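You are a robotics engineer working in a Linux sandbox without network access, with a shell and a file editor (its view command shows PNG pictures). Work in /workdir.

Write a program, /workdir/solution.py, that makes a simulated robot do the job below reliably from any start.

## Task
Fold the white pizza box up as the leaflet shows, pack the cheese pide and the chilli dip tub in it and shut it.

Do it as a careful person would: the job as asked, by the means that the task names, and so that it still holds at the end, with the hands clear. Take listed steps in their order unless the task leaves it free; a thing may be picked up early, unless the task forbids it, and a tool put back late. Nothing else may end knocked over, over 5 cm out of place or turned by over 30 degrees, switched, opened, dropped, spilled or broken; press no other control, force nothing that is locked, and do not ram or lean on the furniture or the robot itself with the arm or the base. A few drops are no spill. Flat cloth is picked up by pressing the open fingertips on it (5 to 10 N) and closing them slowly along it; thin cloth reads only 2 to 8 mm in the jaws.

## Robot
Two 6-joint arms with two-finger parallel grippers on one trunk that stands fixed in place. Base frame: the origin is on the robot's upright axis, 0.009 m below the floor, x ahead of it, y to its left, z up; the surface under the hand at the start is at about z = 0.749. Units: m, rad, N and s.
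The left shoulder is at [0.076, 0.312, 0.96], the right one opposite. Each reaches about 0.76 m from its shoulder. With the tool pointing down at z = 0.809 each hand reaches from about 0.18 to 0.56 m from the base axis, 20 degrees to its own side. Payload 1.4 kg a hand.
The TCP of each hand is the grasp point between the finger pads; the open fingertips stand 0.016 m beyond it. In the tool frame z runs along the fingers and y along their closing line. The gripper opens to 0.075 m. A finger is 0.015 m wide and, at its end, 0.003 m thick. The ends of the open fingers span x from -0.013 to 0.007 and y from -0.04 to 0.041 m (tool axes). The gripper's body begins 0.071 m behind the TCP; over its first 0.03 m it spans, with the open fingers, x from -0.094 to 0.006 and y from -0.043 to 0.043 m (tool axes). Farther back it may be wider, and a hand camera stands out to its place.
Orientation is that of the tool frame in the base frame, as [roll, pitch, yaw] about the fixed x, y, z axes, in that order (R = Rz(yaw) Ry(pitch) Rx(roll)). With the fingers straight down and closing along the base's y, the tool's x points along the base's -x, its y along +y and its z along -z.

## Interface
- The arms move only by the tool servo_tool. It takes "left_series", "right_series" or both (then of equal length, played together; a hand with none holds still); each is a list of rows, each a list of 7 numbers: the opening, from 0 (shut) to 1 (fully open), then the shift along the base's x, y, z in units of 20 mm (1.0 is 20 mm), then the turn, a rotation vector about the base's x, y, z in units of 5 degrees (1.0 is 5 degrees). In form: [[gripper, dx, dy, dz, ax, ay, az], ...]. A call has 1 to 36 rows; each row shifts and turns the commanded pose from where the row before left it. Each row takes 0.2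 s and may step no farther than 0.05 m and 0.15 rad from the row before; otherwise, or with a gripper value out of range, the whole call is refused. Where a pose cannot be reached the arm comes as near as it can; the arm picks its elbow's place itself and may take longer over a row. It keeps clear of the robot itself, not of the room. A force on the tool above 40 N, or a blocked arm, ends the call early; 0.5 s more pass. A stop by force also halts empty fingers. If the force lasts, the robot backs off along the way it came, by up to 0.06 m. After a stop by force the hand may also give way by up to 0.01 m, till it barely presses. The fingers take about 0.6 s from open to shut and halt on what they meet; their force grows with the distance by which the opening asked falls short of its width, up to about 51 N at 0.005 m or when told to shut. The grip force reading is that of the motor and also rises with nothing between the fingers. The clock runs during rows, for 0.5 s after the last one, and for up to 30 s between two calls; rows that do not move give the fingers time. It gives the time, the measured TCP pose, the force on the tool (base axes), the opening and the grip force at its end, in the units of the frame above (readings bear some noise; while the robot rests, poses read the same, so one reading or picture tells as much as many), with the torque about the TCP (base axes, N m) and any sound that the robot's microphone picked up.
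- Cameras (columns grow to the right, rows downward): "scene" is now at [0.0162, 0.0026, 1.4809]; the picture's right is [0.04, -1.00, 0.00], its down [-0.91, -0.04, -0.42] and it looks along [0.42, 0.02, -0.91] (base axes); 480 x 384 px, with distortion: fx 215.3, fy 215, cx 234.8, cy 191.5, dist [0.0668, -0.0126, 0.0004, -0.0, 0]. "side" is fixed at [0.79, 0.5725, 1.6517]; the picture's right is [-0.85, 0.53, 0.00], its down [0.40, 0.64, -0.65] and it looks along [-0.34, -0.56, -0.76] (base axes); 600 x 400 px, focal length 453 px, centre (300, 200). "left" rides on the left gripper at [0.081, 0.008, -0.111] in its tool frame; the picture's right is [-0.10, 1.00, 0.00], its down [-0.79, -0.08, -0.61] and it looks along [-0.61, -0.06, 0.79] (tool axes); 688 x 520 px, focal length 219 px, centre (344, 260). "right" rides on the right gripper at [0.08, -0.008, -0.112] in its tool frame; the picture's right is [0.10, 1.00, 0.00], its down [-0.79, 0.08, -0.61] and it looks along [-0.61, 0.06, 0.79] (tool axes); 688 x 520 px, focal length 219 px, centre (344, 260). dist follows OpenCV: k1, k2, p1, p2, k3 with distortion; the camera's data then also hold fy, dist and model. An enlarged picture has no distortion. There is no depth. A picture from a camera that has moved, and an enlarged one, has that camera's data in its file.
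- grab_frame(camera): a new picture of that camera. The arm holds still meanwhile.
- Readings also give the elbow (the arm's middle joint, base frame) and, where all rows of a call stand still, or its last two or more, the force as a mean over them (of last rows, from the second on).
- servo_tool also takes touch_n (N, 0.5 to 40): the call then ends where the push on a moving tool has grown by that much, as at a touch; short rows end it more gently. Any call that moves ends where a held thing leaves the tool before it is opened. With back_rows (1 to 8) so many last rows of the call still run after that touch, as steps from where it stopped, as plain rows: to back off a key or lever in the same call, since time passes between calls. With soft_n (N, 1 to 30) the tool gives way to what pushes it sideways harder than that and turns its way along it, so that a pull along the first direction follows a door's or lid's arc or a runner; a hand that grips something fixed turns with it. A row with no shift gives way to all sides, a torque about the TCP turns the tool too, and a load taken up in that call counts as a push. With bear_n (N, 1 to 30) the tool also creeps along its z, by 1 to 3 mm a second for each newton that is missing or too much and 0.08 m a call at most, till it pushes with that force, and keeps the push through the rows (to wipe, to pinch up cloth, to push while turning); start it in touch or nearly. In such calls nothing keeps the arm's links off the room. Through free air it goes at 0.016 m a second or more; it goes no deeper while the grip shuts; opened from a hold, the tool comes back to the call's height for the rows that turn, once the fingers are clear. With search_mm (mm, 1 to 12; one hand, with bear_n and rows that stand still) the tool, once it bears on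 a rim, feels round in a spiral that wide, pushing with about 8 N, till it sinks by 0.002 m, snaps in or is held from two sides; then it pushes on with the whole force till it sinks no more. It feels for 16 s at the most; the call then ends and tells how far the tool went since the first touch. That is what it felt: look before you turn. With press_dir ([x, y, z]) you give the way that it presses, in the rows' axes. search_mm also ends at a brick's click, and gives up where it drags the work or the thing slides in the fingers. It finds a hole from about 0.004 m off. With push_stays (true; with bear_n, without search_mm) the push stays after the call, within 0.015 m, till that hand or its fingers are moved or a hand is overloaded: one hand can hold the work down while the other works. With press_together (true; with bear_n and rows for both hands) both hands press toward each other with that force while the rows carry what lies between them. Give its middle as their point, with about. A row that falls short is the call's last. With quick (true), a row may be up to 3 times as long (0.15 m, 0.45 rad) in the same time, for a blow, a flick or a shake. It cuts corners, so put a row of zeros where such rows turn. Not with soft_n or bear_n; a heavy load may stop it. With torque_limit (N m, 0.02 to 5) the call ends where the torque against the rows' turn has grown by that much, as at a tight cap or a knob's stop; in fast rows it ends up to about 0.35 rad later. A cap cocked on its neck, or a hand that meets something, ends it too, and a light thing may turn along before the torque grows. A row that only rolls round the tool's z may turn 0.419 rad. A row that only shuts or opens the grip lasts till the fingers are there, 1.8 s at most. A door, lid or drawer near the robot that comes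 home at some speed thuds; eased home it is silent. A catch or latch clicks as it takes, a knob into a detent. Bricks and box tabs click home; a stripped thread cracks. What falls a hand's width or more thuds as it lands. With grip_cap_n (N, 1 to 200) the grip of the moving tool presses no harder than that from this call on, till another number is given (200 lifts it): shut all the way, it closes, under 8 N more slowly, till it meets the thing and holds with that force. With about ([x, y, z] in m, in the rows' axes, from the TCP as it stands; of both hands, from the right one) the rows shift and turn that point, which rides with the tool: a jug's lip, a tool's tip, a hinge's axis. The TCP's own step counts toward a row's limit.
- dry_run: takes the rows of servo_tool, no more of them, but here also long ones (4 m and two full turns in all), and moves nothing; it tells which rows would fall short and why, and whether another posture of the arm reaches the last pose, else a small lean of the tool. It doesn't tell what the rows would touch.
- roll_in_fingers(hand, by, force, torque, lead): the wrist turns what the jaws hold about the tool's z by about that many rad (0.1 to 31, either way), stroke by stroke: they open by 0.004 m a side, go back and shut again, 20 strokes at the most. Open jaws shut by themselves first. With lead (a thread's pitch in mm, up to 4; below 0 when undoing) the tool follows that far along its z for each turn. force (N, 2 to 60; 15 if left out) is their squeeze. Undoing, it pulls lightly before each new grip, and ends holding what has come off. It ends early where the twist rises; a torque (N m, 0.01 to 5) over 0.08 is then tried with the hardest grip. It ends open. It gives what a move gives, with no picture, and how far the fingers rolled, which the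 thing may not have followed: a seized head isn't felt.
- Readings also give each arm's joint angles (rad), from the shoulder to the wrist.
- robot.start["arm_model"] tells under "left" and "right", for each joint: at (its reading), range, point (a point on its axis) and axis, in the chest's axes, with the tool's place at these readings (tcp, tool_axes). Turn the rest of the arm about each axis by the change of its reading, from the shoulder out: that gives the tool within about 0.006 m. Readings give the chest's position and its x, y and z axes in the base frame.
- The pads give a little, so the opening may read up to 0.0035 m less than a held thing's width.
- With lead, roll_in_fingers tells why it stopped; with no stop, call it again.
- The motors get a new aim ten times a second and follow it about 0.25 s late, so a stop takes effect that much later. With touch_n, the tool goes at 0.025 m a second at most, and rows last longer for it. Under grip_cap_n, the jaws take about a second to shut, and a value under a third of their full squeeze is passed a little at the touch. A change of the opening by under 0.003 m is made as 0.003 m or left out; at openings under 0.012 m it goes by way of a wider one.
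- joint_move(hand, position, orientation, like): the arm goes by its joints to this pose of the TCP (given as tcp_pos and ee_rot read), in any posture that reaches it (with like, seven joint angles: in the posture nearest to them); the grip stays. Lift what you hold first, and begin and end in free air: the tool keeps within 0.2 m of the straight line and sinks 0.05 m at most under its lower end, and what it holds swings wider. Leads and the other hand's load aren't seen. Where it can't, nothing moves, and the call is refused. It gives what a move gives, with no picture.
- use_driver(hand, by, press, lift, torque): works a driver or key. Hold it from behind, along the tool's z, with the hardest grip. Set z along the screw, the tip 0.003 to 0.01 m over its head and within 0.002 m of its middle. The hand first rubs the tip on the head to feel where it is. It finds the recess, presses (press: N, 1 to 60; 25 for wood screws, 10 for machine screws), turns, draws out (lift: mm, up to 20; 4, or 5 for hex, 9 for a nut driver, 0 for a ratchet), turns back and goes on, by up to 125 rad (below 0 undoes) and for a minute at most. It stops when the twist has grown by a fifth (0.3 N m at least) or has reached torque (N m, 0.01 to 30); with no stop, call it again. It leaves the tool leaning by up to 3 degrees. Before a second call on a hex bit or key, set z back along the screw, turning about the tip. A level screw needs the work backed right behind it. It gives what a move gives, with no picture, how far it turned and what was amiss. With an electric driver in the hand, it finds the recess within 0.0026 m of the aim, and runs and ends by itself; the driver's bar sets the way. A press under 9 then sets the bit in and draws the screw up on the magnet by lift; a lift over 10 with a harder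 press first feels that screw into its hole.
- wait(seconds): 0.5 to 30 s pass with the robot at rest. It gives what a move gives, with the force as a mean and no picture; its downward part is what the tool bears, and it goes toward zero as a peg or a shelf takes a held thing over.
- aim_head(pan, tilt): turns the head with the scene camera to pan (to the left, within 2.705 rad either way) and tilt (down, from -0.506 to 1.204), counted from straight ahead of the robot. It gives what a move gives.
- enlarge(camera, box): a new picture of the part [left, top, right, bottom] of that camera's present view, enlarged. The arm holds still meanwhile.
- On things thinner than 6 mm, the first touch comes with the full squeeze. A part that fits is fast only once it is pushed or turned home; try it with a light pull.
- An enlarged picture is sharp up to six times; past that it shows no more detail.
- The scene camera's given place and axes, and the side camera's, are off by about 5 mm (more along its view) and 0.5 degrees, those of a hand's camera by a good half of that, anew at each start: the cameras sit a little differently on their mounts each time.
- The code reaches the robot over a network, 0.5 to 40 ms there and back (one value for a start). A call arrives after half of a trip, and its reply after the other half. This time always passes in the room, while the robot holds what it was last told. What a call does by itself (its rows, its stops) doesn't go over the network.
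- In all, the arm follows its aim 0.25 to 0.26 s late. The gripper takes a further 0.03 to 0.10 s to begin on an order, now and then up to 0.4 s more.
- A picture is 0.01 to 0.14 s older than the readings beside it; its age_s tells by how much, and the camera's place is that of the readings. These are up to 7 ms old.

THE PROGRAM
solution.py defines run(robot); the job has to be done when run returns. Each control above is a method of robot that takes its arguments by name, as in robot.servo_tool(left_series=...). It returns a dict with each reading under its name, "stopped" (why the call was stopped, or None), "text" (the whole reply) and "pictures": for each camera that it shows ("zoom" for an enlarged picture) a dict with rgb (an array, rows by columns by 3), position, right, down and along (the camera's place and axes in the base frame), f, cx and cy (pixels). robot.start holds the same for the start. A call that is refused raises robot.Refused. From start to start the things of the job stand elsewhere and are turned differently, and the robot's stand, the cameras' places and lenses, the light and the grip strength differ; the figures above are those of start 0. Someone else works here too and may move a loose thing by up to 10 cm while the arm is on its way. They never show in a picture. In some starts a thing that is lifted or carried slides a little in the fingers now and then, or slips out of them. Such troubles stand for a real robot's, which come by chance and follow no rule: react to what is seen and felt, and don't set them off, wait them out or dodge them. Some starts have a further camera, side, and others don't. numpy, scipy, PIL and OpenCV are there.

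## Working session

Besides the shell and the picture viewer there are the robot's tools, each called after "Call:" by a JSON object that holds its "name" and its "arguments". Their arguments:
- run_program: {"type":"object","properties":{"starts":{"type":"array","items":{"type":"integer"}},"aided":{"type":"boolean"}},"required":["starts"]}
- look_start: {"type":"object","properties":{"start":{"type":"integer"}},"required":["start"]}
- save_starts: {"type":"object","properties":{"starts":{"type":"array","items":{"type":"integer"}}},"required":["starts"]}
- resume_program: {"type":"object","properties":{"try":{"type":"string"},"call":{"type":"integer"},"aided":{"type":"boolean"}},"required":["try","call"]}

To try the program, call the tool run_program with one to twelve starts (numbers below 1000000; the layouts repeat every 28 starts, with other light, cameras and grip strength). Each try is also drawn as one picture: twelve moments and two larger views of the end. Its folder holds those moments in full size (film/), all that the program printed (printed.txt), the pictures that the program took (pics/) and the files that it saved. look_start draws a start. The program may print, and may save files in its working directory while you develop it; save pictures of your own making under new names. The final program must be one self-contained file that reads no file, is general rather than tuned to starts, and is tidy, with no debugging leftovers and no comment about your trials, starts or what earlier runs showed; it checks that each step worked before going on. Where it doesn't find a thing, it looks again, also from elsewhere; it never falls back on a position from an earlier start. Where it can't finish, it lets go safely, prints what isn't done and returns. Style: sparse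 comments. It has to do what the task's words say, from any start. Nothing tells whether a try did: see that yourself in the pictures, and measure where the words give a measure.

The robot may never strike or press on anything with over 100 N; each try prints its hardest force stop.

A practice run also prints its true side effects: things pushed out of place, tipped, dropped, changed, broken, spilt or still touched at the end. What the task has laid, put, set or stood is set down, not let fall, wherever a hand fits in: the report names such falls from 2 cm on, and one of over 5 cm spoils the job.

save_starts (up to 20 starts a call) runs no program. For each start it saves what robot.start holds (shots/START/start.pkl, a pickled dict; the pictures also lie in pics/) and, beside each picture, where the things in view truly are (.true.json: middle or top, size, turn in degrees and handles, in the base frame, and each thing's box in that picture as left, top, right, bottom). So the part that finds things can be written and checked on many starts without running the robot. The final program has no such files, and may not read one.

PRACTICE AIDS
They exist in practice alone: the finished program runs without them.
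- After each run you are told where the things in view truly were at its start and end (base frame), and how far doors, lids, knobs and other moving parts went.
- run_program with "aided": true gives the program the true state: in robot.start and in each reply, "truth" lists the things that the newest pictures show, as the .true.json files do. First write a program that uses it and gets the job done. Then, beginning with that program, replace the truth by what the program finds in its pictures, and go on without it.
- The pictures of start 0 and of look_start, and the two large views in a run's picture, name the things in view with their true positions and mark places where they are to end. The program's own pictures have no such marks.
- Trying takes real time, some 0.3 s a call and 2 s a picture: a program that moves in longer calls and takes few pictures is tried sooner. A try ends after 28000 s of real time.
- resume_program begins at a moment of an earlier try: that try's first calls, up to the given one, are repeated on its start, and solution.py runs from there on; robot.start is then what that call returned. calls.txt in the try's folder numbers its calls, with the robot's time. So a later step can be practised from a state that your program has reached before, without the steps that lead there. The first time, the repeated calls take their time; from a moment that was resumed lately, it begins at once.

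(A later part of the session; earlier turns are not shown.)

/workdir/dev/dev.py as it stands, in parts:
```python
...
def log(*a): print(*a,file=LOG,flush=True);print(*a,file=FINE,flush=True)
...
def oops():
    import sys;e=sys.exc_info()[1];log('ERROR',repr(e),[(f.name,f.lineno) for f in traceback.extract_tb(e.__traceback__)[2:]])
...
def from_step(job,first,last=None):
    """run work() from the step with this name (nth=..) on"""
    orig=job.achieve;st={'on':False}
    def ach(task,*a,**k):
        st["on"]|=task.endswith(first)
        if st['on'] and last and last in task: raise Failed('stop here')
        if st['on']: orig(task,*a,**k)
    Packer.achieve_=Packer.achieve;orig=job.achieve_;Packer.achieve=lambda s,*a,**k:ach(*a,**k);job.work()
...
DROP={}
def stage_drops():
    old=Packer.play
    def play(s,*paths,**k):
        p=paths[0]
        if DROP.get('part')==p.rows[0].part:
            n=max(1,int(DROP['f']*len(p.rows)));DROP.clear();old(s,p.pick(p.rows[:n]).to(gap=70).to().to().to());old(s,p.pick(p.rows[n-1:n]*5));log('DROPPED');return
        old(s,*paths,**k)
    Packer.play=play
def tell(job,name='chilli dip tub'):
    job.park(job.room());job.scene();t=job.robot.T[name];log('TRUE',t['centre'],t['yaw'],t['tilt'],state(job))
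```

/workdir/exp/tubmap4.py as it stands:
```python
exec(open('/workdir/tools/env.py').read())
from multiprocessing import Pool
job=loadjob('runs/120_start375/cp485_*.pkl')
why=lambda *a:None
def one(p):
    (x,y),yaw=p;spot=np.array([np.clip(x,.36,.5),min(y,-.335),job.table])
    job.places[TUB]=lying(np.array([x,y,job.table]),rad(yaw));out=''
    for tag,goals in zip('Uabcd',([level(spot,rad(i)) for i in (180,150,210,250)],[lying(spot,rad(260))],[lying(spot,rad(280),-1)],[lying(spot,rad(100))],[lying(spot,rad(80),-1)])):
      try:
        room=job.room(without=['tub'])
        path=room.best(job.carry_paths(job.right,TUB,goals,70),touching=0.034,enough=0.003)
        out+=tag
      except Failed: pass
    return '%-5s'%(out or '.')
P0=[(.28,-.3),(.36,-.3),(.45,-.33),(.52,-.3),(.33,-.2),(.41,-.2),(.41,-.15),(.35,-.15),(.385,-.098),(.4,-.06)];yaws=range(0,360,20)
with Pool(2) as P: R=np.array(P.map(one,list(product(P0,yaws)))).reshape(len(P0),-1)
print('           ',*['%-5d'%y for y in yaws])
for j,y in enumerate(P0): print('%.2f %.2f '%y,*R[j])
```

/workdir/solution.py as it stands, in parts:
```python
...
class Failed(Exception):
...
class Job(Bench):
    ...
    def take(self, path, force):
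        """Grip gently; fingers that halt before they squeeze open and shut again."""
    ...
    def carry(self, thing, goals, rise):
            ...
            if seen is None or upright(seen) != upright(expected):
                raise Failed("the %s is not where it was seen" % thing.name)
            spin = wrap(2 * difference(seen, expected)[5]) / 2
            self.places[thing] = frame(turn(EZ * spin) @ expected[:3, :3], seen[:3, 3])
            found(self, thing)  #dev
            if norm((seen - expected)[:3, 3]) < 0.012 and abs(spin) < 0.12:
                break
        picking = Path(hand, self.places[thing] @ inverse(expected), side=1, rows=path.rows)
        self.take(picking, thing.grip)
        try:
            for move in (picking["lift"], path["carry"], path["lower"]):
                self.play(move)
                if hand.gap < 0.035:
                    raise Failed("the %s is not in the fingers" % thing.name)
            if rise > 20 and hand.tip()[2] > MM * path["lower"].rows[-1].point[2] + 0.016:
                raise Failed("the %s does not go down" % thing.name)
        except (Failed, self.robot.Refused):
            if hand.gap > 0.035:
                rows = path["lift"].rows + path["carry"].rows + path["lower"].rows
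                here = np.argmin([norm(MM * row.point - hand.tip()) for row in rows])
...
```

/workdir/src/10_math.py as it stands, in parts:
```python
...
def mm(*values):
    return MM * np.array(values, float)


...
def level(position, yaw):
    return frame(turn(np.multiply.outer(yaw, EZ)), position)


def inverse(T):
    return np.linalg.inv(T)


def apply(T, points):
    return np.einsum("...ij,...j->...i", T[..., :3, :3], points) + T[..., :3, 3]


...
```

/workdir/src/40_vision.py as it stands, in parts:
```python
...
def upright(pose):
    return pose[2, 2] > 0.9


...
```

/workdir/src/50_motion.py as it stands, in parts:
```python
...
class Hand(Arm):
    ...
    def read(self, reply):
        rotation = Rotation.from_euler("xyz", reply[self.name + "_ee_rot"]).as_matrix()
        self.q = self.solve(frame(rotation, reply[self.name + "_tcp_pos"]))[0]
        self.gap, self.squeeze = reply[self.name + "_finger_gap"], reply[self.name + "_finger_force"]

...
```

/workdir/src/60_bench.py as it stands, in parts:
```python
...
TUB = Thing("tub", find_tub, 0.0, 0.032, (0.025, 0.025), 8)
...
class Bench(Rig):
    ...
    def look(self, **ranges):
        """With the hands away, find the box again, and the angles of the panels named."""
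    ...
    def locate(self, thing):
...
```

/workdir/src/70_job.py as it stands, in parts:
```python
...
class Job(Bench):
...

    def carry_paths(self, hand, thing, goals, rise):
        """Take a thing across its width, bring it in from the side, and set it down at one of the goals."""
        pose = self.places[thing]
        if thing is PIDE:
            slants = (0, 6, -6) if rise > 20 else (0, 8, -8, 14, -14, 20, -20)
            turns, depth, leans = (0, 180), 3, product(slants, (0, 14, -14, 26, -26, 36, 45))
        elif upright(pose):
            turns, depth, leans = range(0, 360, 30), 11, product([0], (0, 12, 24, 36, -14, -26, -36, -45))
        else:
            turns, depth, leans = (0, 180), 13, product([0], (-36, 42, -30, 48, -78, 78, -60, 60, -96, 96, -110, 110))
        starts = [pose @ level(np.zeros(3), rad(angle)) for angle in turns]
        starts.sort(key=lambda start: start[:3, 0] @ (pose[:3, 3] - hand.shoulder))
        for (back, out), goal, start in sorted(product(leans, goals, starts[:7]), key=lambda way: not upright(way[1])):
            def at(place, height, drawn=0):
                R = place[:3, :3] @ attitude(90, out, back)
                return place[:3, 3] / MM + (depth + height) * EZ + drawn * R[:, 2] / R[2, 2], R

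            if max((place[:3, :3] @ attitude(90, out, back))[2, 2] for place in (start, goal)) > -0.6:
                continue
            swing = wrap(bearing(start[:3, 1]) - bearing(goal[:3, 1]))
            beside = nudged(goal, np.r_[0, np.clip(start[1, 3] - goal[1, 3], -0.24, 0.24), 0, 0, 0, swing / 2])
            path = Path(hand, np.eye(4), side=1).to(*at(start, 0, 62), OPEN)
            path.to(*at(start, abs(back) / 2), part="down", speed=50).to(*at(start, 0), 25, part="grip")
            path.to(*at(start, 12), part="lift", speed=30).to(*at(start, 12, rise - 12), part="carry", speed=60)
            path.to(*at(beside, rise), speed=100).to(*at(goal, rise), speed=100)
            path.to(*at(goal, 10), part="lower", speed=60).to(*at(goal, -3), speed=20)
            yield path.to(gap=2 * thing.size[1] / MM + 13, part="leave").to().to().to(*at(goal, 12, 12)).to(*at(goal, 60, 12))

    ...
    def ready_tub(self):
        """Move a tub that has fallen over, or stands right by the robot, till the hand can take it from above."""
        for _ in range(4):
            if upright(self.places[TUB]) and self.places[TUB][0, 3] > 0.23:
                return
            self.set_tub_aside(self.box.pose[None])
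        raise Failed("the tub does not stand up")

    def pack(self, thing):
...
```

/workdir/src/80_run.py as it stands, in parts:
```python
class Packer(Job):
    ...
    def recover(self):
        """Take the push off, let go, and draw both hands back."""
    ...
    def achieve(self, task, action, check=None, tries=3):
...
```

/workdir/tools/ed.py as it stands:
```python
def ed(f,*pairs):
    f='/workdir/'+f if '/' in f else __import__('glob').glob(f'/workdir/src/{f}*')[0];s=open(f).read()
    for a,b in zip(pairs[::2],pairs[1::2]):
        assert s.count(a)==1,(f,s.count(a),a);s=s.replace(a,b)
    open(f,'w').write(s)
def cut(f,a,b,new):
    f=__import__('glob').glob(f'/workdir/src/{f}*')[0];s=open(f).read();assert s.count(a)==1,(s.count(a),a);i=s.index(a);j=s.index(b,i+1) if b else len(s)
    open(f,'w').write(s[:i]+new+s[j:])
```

Call:
{"name": "resume_program", "arguments": {"try": "112_start375", "call": 407, "aided": true}}

```text
start 375: the program ran to its end; ended at 1120 s after 78 calls; force stops 0; side effects: none; picture: runs/121_start375/film.png
truly, at the start (base frame, m): white pizza box middle [0.381, -0.014, 0.746], turned -75.0 degrees; cheese pide middle [0.431, 0.243, 0.761], turned 15.0 degrees; white pizza box inside top [0.382, -0.013, 0.747], turned -75.0 degrees; chilli dip tub middle [0.248, -0.238, 0.76], turned -171.0 degrees; white pizza box inner wall middle [0.24, -0.05, 0.746], turned to -0.0 degrees (shut 90.0, open 0.0); white pizza box wall top middle [0.264, -0.044, 0.746], turned to -0.0 degrees (shut 90.0, open 0.0); white pizza box front wall middle [0.289, -0.037, 0.746], turned to -0.0 degrees (shut 90.0, open 0.0); white pizza box right front ear middle [0.323, -0.178, 0.746], turned to -0.0 degrees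 (shut 90.0, open 0.0); white pizza box right side middle [0.417, -0.153, 0.746], turned to 0.0 degrees (shut 90.0, open 0.0); white pizza box left front ear middle [0.251, 0.101, 0.746], turned to -0.0 degrees (shut 90.0, open 0.0); pide board middle [0.431, 0.243, 0.747], turned -73.0 degrees; white pizza box back wall middle [0.472, 0.01, 0.746], turned to -0.0 degrees (shut 90.0, open 0.0); white pizza box left side middle [0.344, 0.126, 0.746], turned to 0.0 degrees (shut 90.0, open 0.0); white pizza box right back ear middle [0.507, -0.13, 0.746], turned to 0.0 degrees (shut 90.0, open 0.0); white pizza box left back ear middle [0.435, 0.149, 0.746], turned to 0.0 degrees (shut 90.0, open 0.0); white pizza box lid middle [0.558, 0.032, 0.746], turned to -0.0 degrees (shut 90.0, open 0.0)
truly, at the end (base frame, m): white pizza box middle [0.545, -0.28, 0.746], turned -173.0 degrees; cheese pide middle [0.556, -0.286, 0.758], turned 179.0 degrees; white pizza box inside top [0.545, -0.282, 0.747], turned -173.0 degrees; chilli dip tub middle [0.454, -0.336, 0.769], turned 133.0 degrees; white pizza box right lid wing middle [0.445, -0.438, 0.832], turned to 88.3 degrees (shut 90.0, open 0.0); white pizza box right back ear middle [0.457, -0.362, 0.769], turned to 83.6 degrees (shut 90.0, open 0.0); white pizza box right side middle [0.424, -0.295, 0.768], turned to 89.1 degrees (shut 90.0, open 0.0); white pizza box lid flap middle [0.567, -0.47, 0.882], turned to 76.0 degrees (shut 90.0, open 0.0); white pizza box lid middle [0.563, -0.435, 0.819], turned to 13.2 degrees (shut 90.0, open 0.0); pide board middle [0.431, 0.243, 0.747], turned -73.0 degrees; white pizza box back wall middle [0.555, -0.37, 0.758], turned to 33.1 degrees (shut 90.0, open 0.0)
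truly, parts that move: white pizza box inner wall turns from 90 (shut) to 0 (open) degrees: -0 at the start, -0 to 92.3 on the way, 92.3 at the end; white pizza box wall top turns from 90 (shut) to 0 (open) degrees: -0 at the start, -0 to 86.8 on the way, 86.8 at the end; white pizza box front wall turns from 90 (shut) to 0 (open) degrees: -0 at the start, -0 to 89.4 on the way, 89.4 at the end; white pizza box right front ear turns from 90 (shut) to 0 (open) degrees: -0 at the start, -0 to 89.6 on the way, 89.6 at the end; white pizza box right side turns from 90 (shut) to 0 (open) degrees: 0 at the start, 0 to 90 on the way, 89.1 at the end; white pizza box left front ear turns from 90 (shut) to 0 (open) degrees: -0 at the start, -0 to -0 on the way, -0 at the end; white pizza box back wall turns from 90 (shut) to 0 (open) degrees: -0 at the start, -0 to 36.3 on the way, 33.1 at the end; white pizza box left side turns from 90 (shut) to 0 (open) degrees: 0 at the start, 0 to 89.3 on the way, 89.2 at the end
Trouble (ready): the tub does not stand up
```

```bash
cd /workdir; cat runs/121_start375/log.txt | grep -v '^     [lr]\.' | grep -v '  look\|tub fit\|take'| cut -c1-150| tail -80
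```

```text
resume /workdir/runs/112_start375/cp407_922.pkl
#### drop 0.93
   found tub [ 272. -352.] 0 [ 4. -2.] 159.0 0
    plan right 6 #24
   found tub [ 272. -350.] 0 [ 4. -1.] 159.0 0
DROPPED
ERROR Failed('the tub is not in the fingers') [('carry', 1345)]
TRUE [0.415, -0.097, 0.769] -145.0 78 
   found tub [421. -98.] 84 [ 6. -1.] -145.0 78
    plan right 5 #21
   found tub [418. -92.] 90 [3. 5.] -145.0 78
   found tub [ 468. -322.] 102 [ 5. -1.] -127.0 79
    plan right 13 #4
   found tub [ 464. -321.] 96 [1. 1.] -127.0 79
   found tub [ 468. -324.] 6 [ 9. -4.] 133.0 79
    plan right 30 #21
   found tub [ 468. -320.] 6 [8. 0.] 132.0 78
   found tub [ 468. -328.] 102 [ 6. -1.] -128.0 79
    plan right 13 #4
   found tub [ 463. -326.] 96 [1. 1.] -128.0 79
   found tub [ 465. -339.] 12 [11. -3.] 133.0 79
ERROR Failed('the tub does not stand up') [('ready_tub', 1390)]
ERROR Failed('the box is not in sight') [('achieve', 1856), ('look', 1022)]
```

View /workdir/runs/121_start375/film.png

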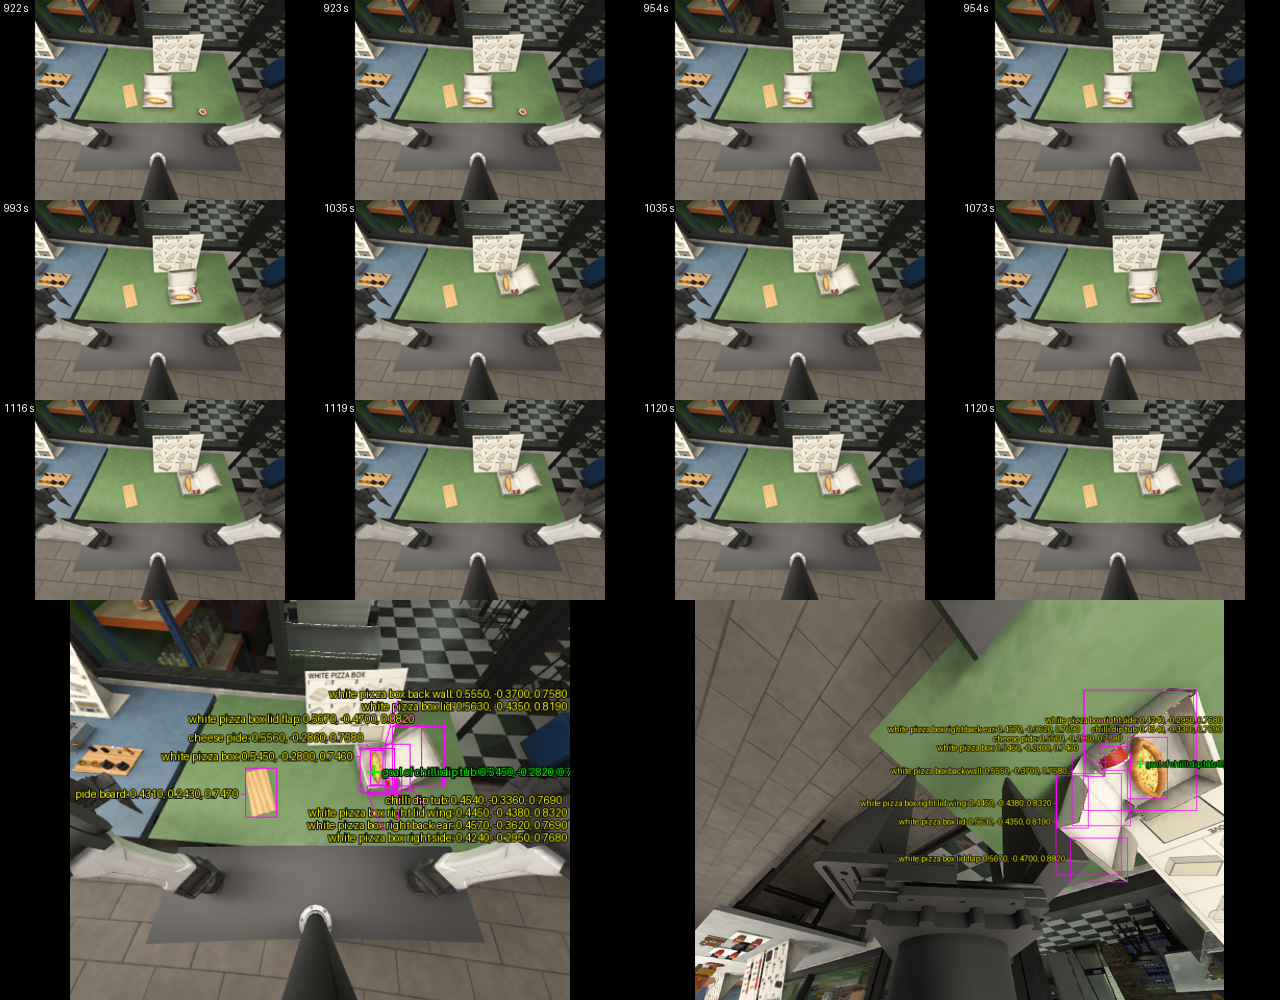

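```bash
cd /workdir; cat runs/121_start375/log.txt | cut -c1-170 | sed -n 14,50p
```

```text
     r.carry (409 -113 847) e(1 -2 0) F(0 0 0) 
DROPPED
ERROR Failed('the tub is not in the fingers') [('carry', 1345)]
TRUE [0.415, -0.097, 0.769] -145.0 78 
   look 424 236/292 [379.  -1.] -91 [ 4. -1.] front=90/89? rim=90/87? inner=90 back=34/36? lid=17/13? flap=76/76? RS=89/90? RF=93 RB=90/88? RW=88/88? LS=89/89? LF=91 LB=9
     tub fit 0.93 370 [(1685, 78, 84)]
   found tub [421. -98.] 84 [ 6. -1.] -145.0 78
    plan right 5 #21
     tub fit 0.9 764 [(1478, 78, 90)]
   found tub [418. -92.] 90 [3. 5.] -145.0 78
     r.down (422 -102 768) e(2 -4 3) F(0 0 0) 
     r.grip (422 -101 766) e(1 -3 1) F(0 0 0) g50  RB=91
   take 49.8 9.9
     r.lift (416 -103 768) e(-5 -5 -9) F(0 1 4) g50  box+[-3 -1  0 -1  0]
     r.carry (461 -319 827) e(-4 1 -8) F(0 0 3) g50  RB=95 box+[  38 -234   35    6   17]
     r.lower (467 -320 768) e(2 0 6) F(1 -1 -3) g50  RB=92 box+[ -1   9 -35   2 -17]
     r.leave (463 -320 831) e(-2 0 -6) F(-1 0 3) 
     tub fit 1.02 667 [(2281, 78, 102)]
   found tub [ 468. -322.] 102 [ 5. -1.] -127.0 79
    plan right 13 #4
     tub fit 0.73 694 [(1613, 78, 96)]
   found tub [ 464. -321.] 96 [1. 1.] -127.0 79
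     r.down (472 -314 775) e(4 8 9) F(1 -3 -3)  back=33 RB=90
     r.grip (472 -317 774) e(4 6 8) F(1 -2 -1) g50 
   take 49.6 8.3
     r.lift (470 -318 774) e(2 5 -3) F(0 -1 1) g50  box+[ 0 -2  0  0  0]
     r.carry (457 -321 826) e(-8 -1 -9) F(0 0 2) g50  RB=83 box+[115 -36  29 -89  14]
     r.lower (474 -323 775) e(9 -3 12) F(5 0 -7) g50  box+[ 23  -1 -29   0 -14]
     r.leave (453 -321 835) e(-1 -1 -3) F(-1 0 1) 
     tub fit 0.94 549 [(1637, 78, 6)]
   found tub [ 468. -324.] 6 [ 9. -4.] 133.0 79
    plan right 30 #21
     tub fit 1.12 980 [(1422, 78, 6)]
   found tub [ 468. -320.] 6 [8. 0.] 132.0 78
     r.down (468 -327 767) e(1 -2 2) F(0 0 -1)  box+[2 1 0 0 0]
     r.grip (467 -326 765) e(-1 -2 -1) F(0 0 0) g50  RB=88
   take 49.8 8.7
```

```bash
cd /workdir; python3 - <<'E'
exec(open('tools/ed.py').read())
ed('70',"""    def carry_paths(self, hand, thing, goals, rise):
""",'''    def off_walls(self, grips, leeway):
        """Those grips, shifted as little as need be, at which the open fingers don't straddle a wall of the box."""
        def clear(grip):
            ends = apply(inverse(self.box.pose) @ grip, mm((0, -41, 0), (0, 41, 0)))[:, :2]
            return (abs(ends - mm(0, 6)) < mm(118, 61)).all() or (abs(ends) > mm(124, 74)).any(1).all()

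        for shift in sorted(range(-leeway, leeway + 1, 2), key=abs):
            usable = list(filter(clear, grips @ level(mm(0, shift, 0), 0.0)))
            if usable:
                return usable
        return grips

    def carry_paths(self, hand, thing, goals, rise):
''',"""        for (back, out), goal, start in sorted(product(leans, goals, starts[:7]), key=lambda way: not upright(way[1])):
""","""        starts = self.off_walls(starts[:7], 10 if upright(pose) else 20)
        for (back, out), goal, start in sorted(product(leans, goals, starts), key=lambda way: not upright(way[1])):
""")
E
sed -n 1,45p src/30_box.py | grep -n -i "ear\|side" ; sed -i 's/^P0=.*;yaws/P0=[(.41,-.15),(.35,-.15),(.385,-.098),(.421,-.098),(.421,-.06),(.4,-.06)];yaws/' exp/tubmap4.py; python3 exp/tubmap4.py
```

```text
5:def sided(side, name):
6:    return ("right " if side > 0 else "left ") + name
11:    def across(near, far):
12:        return [(-near[0], near[1]), near, far, (-far[0], far[1])]
23:                ("side", "base", [(121.5, -68.2), (121.5, 68.2), (166.5, 68.2), (166.5, -68.2)]),
24:                ("front ear", sided(s, "side"),
26:                ("back ear", sided(s, "side"),
30:            shapes[sided(s, name)] = (parent, [(s * x, y) for x, y in corners])
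            0     20    40    60    80    100   120   140   160   180   200   220   240   260   280   300   320   340  
0.41 -0.15  .     .     .     bd    abcd  abc   abc   b     .     .     .     .     ac    Uacd  Uabd  Uabd  a     .    
0.35 -0.15  .     .     .     bd    abcd  abc   abc   b     .     .     .     .     Uac   Uacd  Uabd  Uabd  a     .    
0.39 -0.10  bd    bd    bd    bd    bd    abc   ac    ac    ac    ac    ac    ac    ac    ac    abd   bd    bd    bd   
0.42 -0.10  bd    bd    bd    bd    bd    Ub    abc   abc   ac    ac    ac    ac    ac    ac    a     abd   abd   bd   
0.42 -0.06  bd    bd    bd    bd    bd    b     b     b     abc   ac    ac    ac    ac    ac    a     a     a     abd  
0.40 -0.06  bd    bd    bd    bd    bd    abc   abc   abc   abc   ac    ac    ac    ac    ac    abd   abd   abd   abd  
```

```bash
cd /workdir; python3 - <<'E'
exec(open('tools/ed.py').read())
ed('70',"product([0], (-36, 42,","product((0, 14, -14), (-36, 42,")
E
sed -i 's/^P0=.*;yaws/P0=[(.41,-.15),(.35,-.15),(.38,-.16)];yaws/' exp/tubmap4.py; python3 exp/tubmap4.py
tools/build <<'E'
FROM='112_start375/cp407'
def script(job,resumed):
    stage_drops()
    for f in (0.93,0.83,0.97,0.88):
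        DROP.update(part='carry',f=f);log('#### drop',f)
        try: job.pack(TUB)
        except Failed: oops();job.recover()
        tell(job)
        DROP.clear()
        job.achieve('ready',lambda _:(job.look(),job.locate(TUB),job.ready_tub()))
        tell(job)
    from_step(job,'pack the tub')
    tell(job)
E
```

```text
            0     20    40    60    80    100   120   140   160   180   200   220   240   260   280   300   320   340  
0.41 -0.15  .     .     .     bd    abcd  abc   abc   b     .     .     .     .     Uac   Uacd  Uabd  Uabd  a     .    
0.35 -0.15  .     .     .     bd    abcd  abc   abc   b     .     .     .     .     Uac   Uacd  Uabd  Uabd  a     .    
0.38 -0.16  .     .     bd    bd    abcd  abc   abc   abc   .     .     .     ac    Uacd  Uacd  Uabd  Uabd  Uabd  .    
```

Call:
{"name": "resume_program", "arguments": {"try": "112_start375", "call": 407, "aided": true}}

```text
start 375: the program ran to its end; ended at 1002 s after 47 calls; force stops 0; side effects: chilli dip tub was let fall 3 cm into its place; picture: runs/122_start375/film.png
truly, at the start (base frame, m): white pizza box middle [0.381, -0.014, 0.746], turned -75.0 degrees; cheese pide middle [0.431, 0.243, 0.761], turned 15.0 degrees; white pizza box inside top [0.382, -0.013, 0.747], turned -75.0 degrees; chilli dip tub middle [0.248, -0.238, 0.76], turned -171.0 degrees; white pizza box inner wall middle [0.24, -0.05, 0.746], turned to -0.0 degrees (shut 90.0, open 0.0); white pizza box wall top middle [0.264, -0.044, 0.746], turned to -0.0 degrees (shut 90.0, open 0.0); white pizza box front wall middle [0.289, -0.037, 0.746], turned to -0.0 degrees (shut 90.0, open 0.0); white pizza box right front ear middle [0.323, -0.178, 0.746], turned to -0.0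 degrees (shut 90.0, open 0.0); white pizza box right side middle [0.417, -0.153, 0.746], turned to 0.0 degrees (shut 90.0, open 0.0); white pizza box left front ear middle [0.251, 0.101, 0.746], turned to -0.0 degrees (shut 90.0, open 0.0); pide board middle [0.431, 0.243, 0.747], turned -73.0 degrees; white pizza box back wall middle [0.472, 0.01, 0.746], turned to -0.0 degrees (shut 90.0, open 0.0); white pizza box left side middle [0.344, 0.126, 0.746], turned to 0.0 degrees (shut 90.0, open 0.0); white pizza box right back ear middle [0.507, -0.13, 0.746], turned to 0.0 degrees (shut 90.0, open 0.0); white pizza box left back ear middle [0.435, 0.149, 0.746], turned to 0.0 degrees (shut 90.0, open 0.0); white pizza box lid middle [0.558, 0.032, 0.746], turned to -0.0 degrees (shut 90.0, open 0.0)
truly, at the end (base frame, m): white pizza box middle [0.521, -0.305, 0.746], turned 168.0 degrees; cheese pide middle [0.535, -0.293, 0.758], turned 161.0 degrees; white pizza box inside top [0.52, -0.307, 0.747], turned 168.0 degrees; chilli dip tub middle [0.422, -0.33, 0.763], turned 110.0 degrees; white pizza box right lid wing middle [0.369, -0.432, 0.824], turned to 71.2 degrees (shut 90.0, open 0.0); white pizza box lid flap middle [0.478, -0.508, 0.867], turned to 75.9 degrees (shut 90.0, open 0.0); white pizza box lid middle [0.488, -0.465, 0.809], turned to 9.4 degrees (shut 90.0, open 0.0); white pizza box right back ear middle [0.412, -0.355, 0.768], turned to 83.7 degrees (shut 90.0, open 0.0); white pizza box right side middle [0.402, -0.28, 0.768], turned to 89.2 degrees (shut 90.0, open 0.0); white pizza box back wall middle [0.502, -0.395, 0.757], turned to 29.1 degrees (shut 90.0, open 0.0); white pizza box left lid wing middle [0.604, -0.481, 0.824],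 turned to 88.8 degrees (shut 90.0, open 0.0); pide board middle [0.431, 0.243, 0.747], turned -73.0 degrees
truly, parts that move: white pizza box inner wall turns from 90 (shut) to 0 (open) degrees: -0 at the start, -0 to 92.3 on the way, 92.3 at the end; white pizza box wall top turns from 90 (shut) to 0 (open) degrees: -0 at the start, -0 to 86.8 on the way, 86.8 at the end; white pizza box front wall turns from 90 (shut) to 0 (open) degrees: -0 at the start, -0 to 89.4 on the way, 89.4 at the end; white pizza box right front ear turns from 90 (shut) to 0 (open) degrees: -0 at the start, -0 to 89.6 on the way, 89.6 at the end; white pizza box right side turns from 90 (shut) to 0 (open) degrees: 0 at the start, 0 to 90.3 on the way, 89.2 at the end; white pizza box left front ear turns from 90 (shut) to 0 (open) degrees: -0 at the start, -0 to -0 on the way, -0 at the end; white pizza box back wall turns from 90 (shut) to 0 (open) degrees: -0 at the start, -0 to 36.3 on the way, 29.1 at the end; white pizza box left side turns from 90 (shut) to 0 (open) degrees: 0 at the start, 0 to 89.3 on the way, 89.3 at the end
Trouble (ready): the right hand is held up
Trouble (ready): the right hand is held up
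```

```bash
cd /workdir; cat runs/122_start375/log.txt | grep -v '^     [lr]\.' | grep -v '  look\|tub fit'| cut -c1-150| tail -80
```

```text
resume /workdir/runs/112_start375/cp407_922.pkl
#### drop 0.93
   found tub [ 272. -352.] 0 [ 4. -2.] 159.0 0
    plan right 6 #24
   found tub [ 272. -350.] 0 [ 4. -1.] 159.0 0
   take 46.8 7.3
DROPPED
ERROR Failed('the tub is not in the fingers') [('carry', 1358)]
TRUE [0.411, -0.094, 0.769] -159.0 79 
   found tub [415. -95.] 96 [ 4. -1.] -159.0 79
    plan right 5 #26
   found tub [415. -90.] 90 [4. 4.] -159.0 79
ERROR Failed('the right hand is held up') [('ready_tub', 1402), ('set_tub_aside', 1383), ('carry', 1353), ('take', 1330), ('play', 2054), ('play', 874
AGAIN ready
   found tub [431. -95.] 96 [6. 0.] -133.0 79
    plan right 3 #28
   found tub [430. -96.] 96 [ 5. -2.] -133.0 79
   take 52.2 5.4
ERROR Failed('the right hand is held up') [('ready_tub', 1402), ('set_tub_aside', 1383), ('carry', 1356), ('play', 2054), ('play', 874)]
ERROR Failed('the box is not in sight') [('achieve', 1869), ('look', 1022)]
```

```bash
cd /workdir; cat runs/122_start375/log.txt | grep -v '  look\|tub fit'| cut -c1-150| tail -22
```

```text
     r.carry (409 -114 847) e(0 -3 0) F(0 0 0) 
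     r.carry (409 -113 847) e(1 -2 0) F(0 0 0) 
DROPPED
ERROR Failed('the tub is not in the fingers') [('carry', 1358)]
TRUE [0.411, -0.094, 0.769] -159.0 79 
   found tub [415. -95.] 96 [ 4. -1.] -159.0 79
    plan right 5 #26
   found tub [415. -90.] 90 [4. 4.] -159.0 79
     r.down (413 -99 795) e(11 -3 29) F(1 0 -10)  RB=86 box+[1 0 9 0 7]
ERROR Failed('the right hand is held up') [('ready_tub', 1402), ('set_tub_aside', 1383), ('carry', 1353), ('take', 1330), ('play', 2054), ('play', 874
AGAIN ready
   found tub [431. -95.] 96 [6. 0.] -133.0 79
    plan right 3 #28
   found tub [430. -96.] 96 [ 5. -2.] -133.0 79
     r.down (432 -91 779) e(1 4 7) F(1 -1 -2)  box+[ 2 -3 -9  2 -7]
     r.grip (433 -92 777) e(2 3 11) F(1 -1 -2) g57  RB=88
   take 52.2 5.4
     r.lift (431 -96 776) e(0 -1 -2) F(-1 0 0) g51  RB=97 box+[ 3 -3  0  0  0]
     r.carry (455 -318 825) e(-10 2 -11) F(-1 0 3) g50  RB=84 box+[ 154 -276   21  265   11]
     r.lower (486 -321 784) e(21 -1 22) F(1 0 -4) g28  back=33 box+[ 11   2 -21  -1 -11]
ERROR Failed('the right hand is held up') [('ready_tub', 1402), ('set_tub_aside', 1383), ('carry', 1356), ('play', 2054), ('play', 874)]
ERROR Failed('the box is not in sight') [('achieve', 1869), ('look', 1022)]
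```

```bash
cd /workdir; python3 - <<'E'
exec(open('tools/ed.py').read())
ed('70',"product((0, 14, -14), (-36, 42,","product([0], (-36, 42,",
"""        self.take(picking, thing.grip)
""","""        self.take(picking, thing.grip)
        if not upright(expected) and hand.gap > 0.0488:
            raise Failed("the fingers pinch a wall of the box along with the tub")
""")
E
tools/final; awk 'length>130' solution.py; grep -n '#dev\|log(\|oops\|checkpoint' solution.py | grep -v np.log; python3 -m pyflakes solution.py 2>&1 | head; cp solution.py old/final_123.py; rm -rf old/src_123; cp -r src old/src_123; wc -l solution.py; df -h . | tail -1
```

```text
python3.13: No module named pyflakes
1934 solution.py
/dev/vda        252G   20G   62G  24% /
```

Call:
{"name": "run_program", "arguments": {"starts": [410,390,391,392,393,395,396,397,398,399,400,401]}}

```text
start 410: the simulator could not run this start; take another

start 390: the program ran to its end; ended at 960 s after 429 calls; force stops 0; side effects: none; picture: runs/123_start390/film.png
truly, at the start (base frame, m): white pizza box middle [0.44, 0.039, 0.747], turned -67.0 degrees; cheese pide middle [0.572, 0.343, 0.762], turned -163.0 degrees; white pizza box inside top [0.441, 0.04, 0.748], turned -67.0 degrees; chilli dip tub middle [0.458, -0.224, 0.761], turned 105.0 degrees; white pizza box inner wall middle [0.306, -0.018, 0.747], turned to -0.0 degrees (shut 90.0, open 0.0); white pizza box wall top middle [0.329, -0.008, 0.747], turned to -0.0 degrees (shut 90.0, open 0.0); white pizza box right front ear middle [0.407, -0.131, 0.747], turned to -0.0 degrees (shut 90.0, open 0.0); white pizza box front wall middle [0.353, 0.002, 0.747], turned to -0.0 degrees (shut 90.0, open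 0.0); white pizza box right side middle [0.496, -0.093, 0.747], turned to 0.0 degrees (shut 90.0, open 0.0); white pizza box left front ear middle [0.294, 0.134, 0.747], turned to -0.0 degrees (shut 90.0, open 0.0); white pizza box right back ear middle [0.582, -0.056, 0.747], turned to 0.0 degrees (shut 90.0, open 0.0); white pizza box back wall middle [0.526, 0.077, 0.747], turned to -0.0 degrees (shut 90.0, open 0.0); white pizza box left side middle [0.383, 0.172, 0.747], turned to 0.0 degrees (shut 90.0, open 0.0); white pizza box left back ear middle [0.469, 0.209, 0.747], turned to 0.0 degrees (shut 90.0, open 0.0); pide board middle [0.572, 0.343, 0.748], turned 109.0 degrees; white pizza box right lid wing middle [0.663, -0.01, 0.747], turned to 0.0 degrees (shut 90.0, open 0.0)
truly, at the end (base frame, m): white pizza box middle [0.385, 0.001, 0.747], turned -92.0 degrees; cheese pide middle [0.377, 0.014, 0.759], turned 76.0 degrees; white pizza box inside top [0.387, 0.001, 0.748], turned -92.0 degrees; chilli dip tub middle [0.414, -0.072, 0.764], turned 162.0 degrees
truly, parts that move: white pizza box inner wall turns from 90 (shut) to 0 (open) degrees: -0 at the start, -0 to 110.1 on the way, 90.2 at the end; white pizza box wall top turns from 90 (shut) to 0 (open) degrees: -0 at the start, -0 to 96.2 on the way, 88.9 at the end; white pizza box right front ear turns from 90 (shut) to 0 (open) degrees: -0 at the start, -20.7 to 152.8 on the way, 89.6 at the end; white pizza box front wall turns from 90 (shut) to 0 (open) degrees: -0 at the start, -0 to 90.8 on the way, 89.3 at the end; white pizza box right side turns from 90 (shut) to 0 (open) degrees: 0 at the start, 0 to 143.4 on the way, 89.9 at the end; white pizza box left front ear turns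 from 90 (shut) to 0 (open) degrees: -0 at the start, -58.3 to 153.3 on the way, 89.6 at the end; white pizza box right back ear turns from 90 (shut) to 0 (open) degrees: 0 at the start, -20.7 to 151.2 on the way, 89.4 at the end; white pizza box back wall turns from 90 (shut) to 0 (open) degrees: -0 at the start, -0.9 to 89.8 on the way, 89.3 at the end
The box is folded, packed and shut.

start 391: the simulator could not run this start; take another

start 392: the simulator could not run this start; take another

start 393: the simulator could not run this start; take another

start 395: the simulator could not run this start; take another

start 396: the simulator could not run this start; take another

start 397: the program ran to its end; ended at 983 s after 438 calls; force stops 0; side effects: none; picture: runs/123_start397/film.png
truly, at the start (base frame, m): white pizza box middle [0.412, 0.014, 0.738], turned -125.0 degrees; cheese pide middle [0.46, 0.403, 0.754], turned -3.0 degrees; white pizza box inside top [0.414, 0.013, 0.74], turned -125.0 degrees; chilli dip tub middle [0.311, -0.246, 0.753], turned -56.0 degrees; white pizza box right side middle [0.329, -0.104, 0.738], turned to 0.0 degrees (shut 90.0, open 0.0); white pizza box right front ear middle [0.25, -0.048, 0.738], turned to -0.0 degrees (shut 90.0, open 0.0); white pizza box right back ear middle [0.406, -0.157, 0.738], turned to 0.0 degrees (shut 90.0, open 0.0); white pizza box left front ear middle [0.416, 0.188, 0.738], turned to -0.0 degrees (shut 90.0, open 0.0); white pizza box inner wall middle [0.294, 0.098, 0.738], turned to -0.0 degrees (shut 90.0, open 0.0); white pizza box wall top middle [0.314, 0.083, 0.738], turned to -0.0 degrees (shut 90.0, open 0.0); white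 pizza box front wall middle [0.335, 0.068, 0.738], turned to -0.0 degrees (shut 90.0, open 0.0); white pizza box right lid wing middle [0.487, -0.203, 0.738], turned to 0.0 degrees (shut 90.0, open 0.0); white pizza box back wall middle [0.489, -0.04, 0.738], turned to -0.0 degrees (shut 90.0, open 0.0); white pizza box left side middle [0.496, 0.132, 0.738], turned to 0.0 degrees (shut 90.0, open 0.0); white pizza box lid middle [0.562, -0.092, 0.738], turned to -0.0 degrees (shut 90.0, open 0.0); pide board middle [0.46, 0.403, 0.74], turned -91.0 degrees
truly, at the end (base frame, m): white pizza box middle [0.374, 0.002, 0.738], turned -91.0 degrees; cheese pide middle [0.366, 0.019, 0.751], turned -103.0 degrees; white pizza box inside top [0.376, 0.002, 0.74], turned -91.0 degrees; chilli dip tub middle [0.406, -0.066, 0.756], turned 3.0 degrees; pide board middle [0.46, 0.403, 0.74], turned -91.0 degrees
truly, parts that move: white pizza box right side turns from 90 (shut) to 0 (open) degrees: 0 at the start, 0 to 149.5 on the way, 89.9 at the end; white pizza box right front ear turns from 90 (shut) to 0 (open) degrees: -0 at the start, -38.5 to 153.4 on the way, 89.6 at the end; white pizza box right back ear turns from 90 (shut) to 0 (open) degrees: 0 at the start, -38.5 to 147.1 on the way, 89.4 at the end; white pizza box left front ear turns from 90 (shut) to 0 (open) degrees: -0 at the start, -30.3 to 153.1 on the way, 89.6 at the end; white pizza box inner wall turns from 90 (shut) to 0 (open) degrees: -0 at the start, -0 to 109.3 on the way, 91 at the end; white pizza box wall top turns from 90 (shut) to 0 (open) degrees: -0 at the start, -0 to 97.3 on the way, 88.1 at the end; white pizza box front wall turns from 90 (shut) to 0 (open) degrees: -0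 at the start, -0 to 90.8 on the way, 89.3 at the end; white pizza box right lid wing turns from 90 (shut) to 0 (open) degrees: 0 at the start, 0 to 148.9 on the way, 88.5 at the end
The box is folded, packed and shut.

start 398: the program ran to its end; ended at 938 s after 422 calls; force stops 0; side effects: none; picture: runs/123_start398/film.png
truly, at the start (base frame, m): white pizza box middle [0.371, -0.026, 0.749], turned -71.0 degrees; cheese pide middle [0.371, 0.346, 0.764], turned -53.0 degrees; white pizza box inside top [0.373, -0.025, 0.75], turned -71.0 degrees; chilli dip tub middle [0.447, -0.265, 0.763], turned -109.0 degrees; white pizza box left side middle [0.324, 0.111, 0.749], turned to 0.0 degrees (shut 90.0, open 0.0); white pizza box left front ear middle [0.233, 0.079, 0.749], turned to -0.0 degrees (shut 90.0, open 0.0); white pizza box left back ear middle [0.413, 0.141, 0.749], turned to 0.0 degrees (shut 90.0, open 0.0); white pizza box front wall middle [0.282, -0.056, 0.749], turned to -0.0 degrees (shut 90.0, open 0.0); white pizza box back wall middle [0.46, 0.005, 0.749], turned to -0.0 degrees (shut 90.0, open 0.0); white pizza box wall top middle [0.257, -0.065, 0.749], turned to -0.0 degrees (shut 90.0, open 0.0); white pizza box left lid wing middle [0.503, 0.162, 0.749], turned to 0.0 degrees (shut 90.0, open 0.0); white pizza box inner wall middle [0.234, -0.073, 0.749], turned to 0.0 degrees (shut 90.0, open 0.0); white pizza box lid middle [0.544, 0.034, 0.749], turned to 0.0 degrees (shut 90.0, open 0.0); pide board middle [0.371, 0.346, 0.75], turned -141.0 degrees; white pizza box right side middle [0.418, -0.162, 0.749], turned to 0.0 degrees (shut 90.0, open 0.0); white pizza box right front ear middle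 [0.327, -0.193, 0.749], turned to -0.0 degrees (shut 90.0, open 0.0)
truly, at the end (base frame, m): white pizza box middle [0.383, 0.004, 0.749], turned -92.0 degrees; cheese pide middle [0.379, 0.013, 0.761], turned -98.0 degrees; white pizza box inside top [0.384, 0.004, 0.75], turned -92.0 degrees; chilli dip tub middle [0.413, -0.069, 0.766], turned -91.0 degrees; pide board middle [0.371, 0.346, 0.75], turned -141.0 degrees
truly, parts that move: white pizza box left side turns from 90 (shut) to 0 (open) degrees: 0 at the start, 0 to 144.8 on the way, 90.1 at the end; white pizza box left front ear turns from 90 (shut) to 0 (open) degrees: -0 at the start, -24.4 to 152.6 on the way, 89.6 at the end; white pizza box left back ear turns from 90 (shut) to 0 (open) degrees: 0 at the start, -24.4 to 147.5 on the way, 86.5 at the end; white pizza box front wall turns from 90 (shut) to 0 (open) degrees: -0 at the start, -0 to 91.4 on the way, 89.4 at the end; white pizza box back wall turns from 90 (shut) to 0 (open) degrees: -0 at the start, -0.9 to 90.6 on the way, 88.4 at the end; white pizza box wall top turns from 90 (shut) to 0 (open) degrees: -0 at the start, -0 to 94.7 on the way, 85.2 at the end; white pizza box left lid wing turns from 90 (shut) to 0 (open) degrees: 0 at the start, 0 to 149.5 on the way, 88.8 at the end; white pizza box inner wall turns from 90 (shut) to 0 (open) degrees: 0 at the start, 0 to 109.8 on the way, 93.8 at the end
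The box is folded, packed and shut.

start 399: the program ran to its end; ended at 1038 s after 465 calls; force stops 0; side effects: none; picture: runs/123_start399/film.png
truly, at the start (base frame, m): white pizza box middle [0.397, 0.043, 0.736], turned -94.0 degrees; cheese pide middle [0.496, 0.372, 0.751], turned 45.0 degrees; white pizza box inside top [0.399, 0.042, 0.737], turned -94.0 degrees; chilli dip tub middle [0.351, -0.216, 0.75], turned 119.0 degrees; white pizza box left front ear middle [0.31, 0.193, 0.736], turned to -0.0 degrees (shut 90.0, open 0.0); white pizza box right front ear middle [0.291, -0.095, 0.736], turned to -0.0 degrees (shut 90.0, open 0.0); white pizza box front wall middle [0.303, 0.049, 0.736], turned to -0.0 degrees (shut 90.0, open 0.0); white pizza box wall top middle [0.277, 0.05, 0.736], turned to -0.0 degrees (shut 90.0, open 0.0); white pizza box left side middle [0.407, 0.186, 0.736], turned to 0.0 degrees (shut 90.0, open 0.0); white pizza box inner wall middle [0.252, 0.052, 0.736], turned to -0.0 degrees (shut 90.0, open 0.0); white pizza box right side middle [0.388, -0.101, 0.736], turned to 0.0 degrees (shut 90.0, open 0.0); white pizza box left back ear middle [0.5, 0.18, 0.736], turned to 0.0 degrees (shut 90.0, open 0.0); white pizza box back wall middle [0.491, 0.036, 0.736], turned to -0.0 degrees (shut 90.0, open 0.0); white pizza box right back ear middle [0.481, -0.107, 0.736], turned to 0.0 degrees (shut 90.0, open 0.0); pide board middle [0.496, 0.372, 0.737], turned -43.0 degrees; white pizza box left lid wing middle [0.592, 0.164, 0.736], turned to 0.0 degrees (shut 90.0, open 0.0)
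truly, at the end (base frame, m): white pizza box middle [0.385, -0.004, 0.736], turned -91.0 degrees; cheese pide middle [0.377, 0.008, 0.748], turned -100.0 degrees; white pizza box inside top [0.387, -0.004, 0.737], turned -91.0 degrees; chilli dip tub middle [0.412, -0.076, 0.753], turned 104.0 degrees; pide board middle [0.496, 0.372, 0.737], turned -43.0 degrees
truly, parts that move: white pizza box left front ear turns from 90 (shut) to 0 (open) degrees: -0 at the start, -24.3 to 152.7 on the way, 89.6 at the end; white pizza box right front ear turns from 90 (shut) to 0 (open) degrees: -0 at the start, -29 to 153.3 on the way, 89.6 at the end; white pizza box front wall turns from 90 (shut) to 0 (open) degrees: -0 at the start, -0 to 91.3 on the way, 89.4 at the end; white pizza box wall top turns from 90 (shut) to 0 (open) degrees: -0 at the start, -0 to 94.1 on the way, 83.3 at the end; white pizza box left side turns from 90 (shut) to 0 (open) degrees: 0 at the start, 0 to 144.7 on the way, 89.9 at the end; white pizza box inner wall turns from 90 (shut) to 0 (open) degrees: -0 at the start, -0 to 110 on the way, 95.7 at the end; white pizza box right side turns from 90 (shut) to 0 (open) degrees: 0 at the start, 0 to 146.8 on the way, 89.6 at the end; white pizza box left back ear turns from 90 (shut) to 0 (open) degrees: 0 at the start, -24.3 to 156 on the way, 91.8 at the end
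Trouble (fold the flap): the card is not in the left hand
The box is folded, packed and shut.

start 400: the simulator could not run this start; take another

start 401: the simulator could not run this start; take another
```

```bash
cd /workdir; ls -d runs/123_*; for d in runs/123_*; do echo $d $(ls $d | tr '\n' ' ') $(tail -1 $d/calls.txt 2>/dev/null | cut -c1-80); done; free -m; uptime; ps -u $(id -u) -o pid,pcpu,pmem,etime,cmd --sort=-pmem | head -5 | cut -c1-150; du -sh runs; cat tools/ends.py; python3 tools/ends.py 123
```

```text
runs/123_start390
runs/123_start391
runs/123_start392
runs/123_start393
runs/123_start395
runs/123_start396
runs/123_start397
runs/123_start398
runs/123_start399
runs/123_start400
runs/123_start401
runs/123_start410
runs/123_start390 calls.txt film film.png pics printed.txt solution.py 429 960.5 s enlarge
runs/123_start391 pics printed.txt solution.py
runs/123_start392 pics printed.txt solution.py
runs/123_start393 pics printed.txt solution.py
runs/123_start395 pics printed.txt solution.py
runs/123_start396 pics printed.txt solution.py
runs/123_start397 calls.txt film film.png pics printed.txt solution.py 438 983.0 s enlarge
runs/123_start398 calls.txt film film.png pics printed.txt solution.py 422 938.0 s enlarge
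runs/123_start399 calls.txt film film.png pics printed.txt solution.py 465 1038.4 s enlarge
runs/123_start400 pics printed.txt solution.py
runs/123_start401 pics printed.txt solution.py
runs/123_start410 pics printed.txt solution.py
               total        used        free      shared  buff/cache   available
Mem:            3984         385        3467          13         387        3599
Swap:              0           0           0
 19:45:46 up  2:10,  0 users,  load average: 0.43, 0.63, 0.57
  PID %CPU %MEM     ELAPSED CMD
 5161  0.0  0.1    02:01:58 bash /dev/fd/3
 6562  0.0  0.0       00:00 ps -u 1000 -o pid,pcpu,pmem,etime,cmd --sort=-pmem
 6564  0.0  0.0       00:00 cut -c1-150
 6563  0.0  0.0       00:00 head -5
18G	runs
import sys,glob,cv2,numpy as np
ims=[]
for d in sorted(glob.glob(f'/workdir/runs/{sys.argv[1]}_start*')):
    im=cv2.imread(sorted(glob.glob(d+'/pics/*zoom.png'))[-1]);h,w=im.shape[:2]
    im=cv2.resize(im[int(h*.4):int(h*.95),int(w*.17):int(w*.83)],(420,280));cv2.putText(im,d.split('start')[1],(4,18),0,.6,(0,255,255),2);ims.append(im)
while len(ims)%3: ims.append(0*ims[0])
cv2.imwrite('/workdir/pics/m0.png',np.vstack([np.hstack(ims[i:i+3]) for i in range(0,len(ims),3)]))
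```

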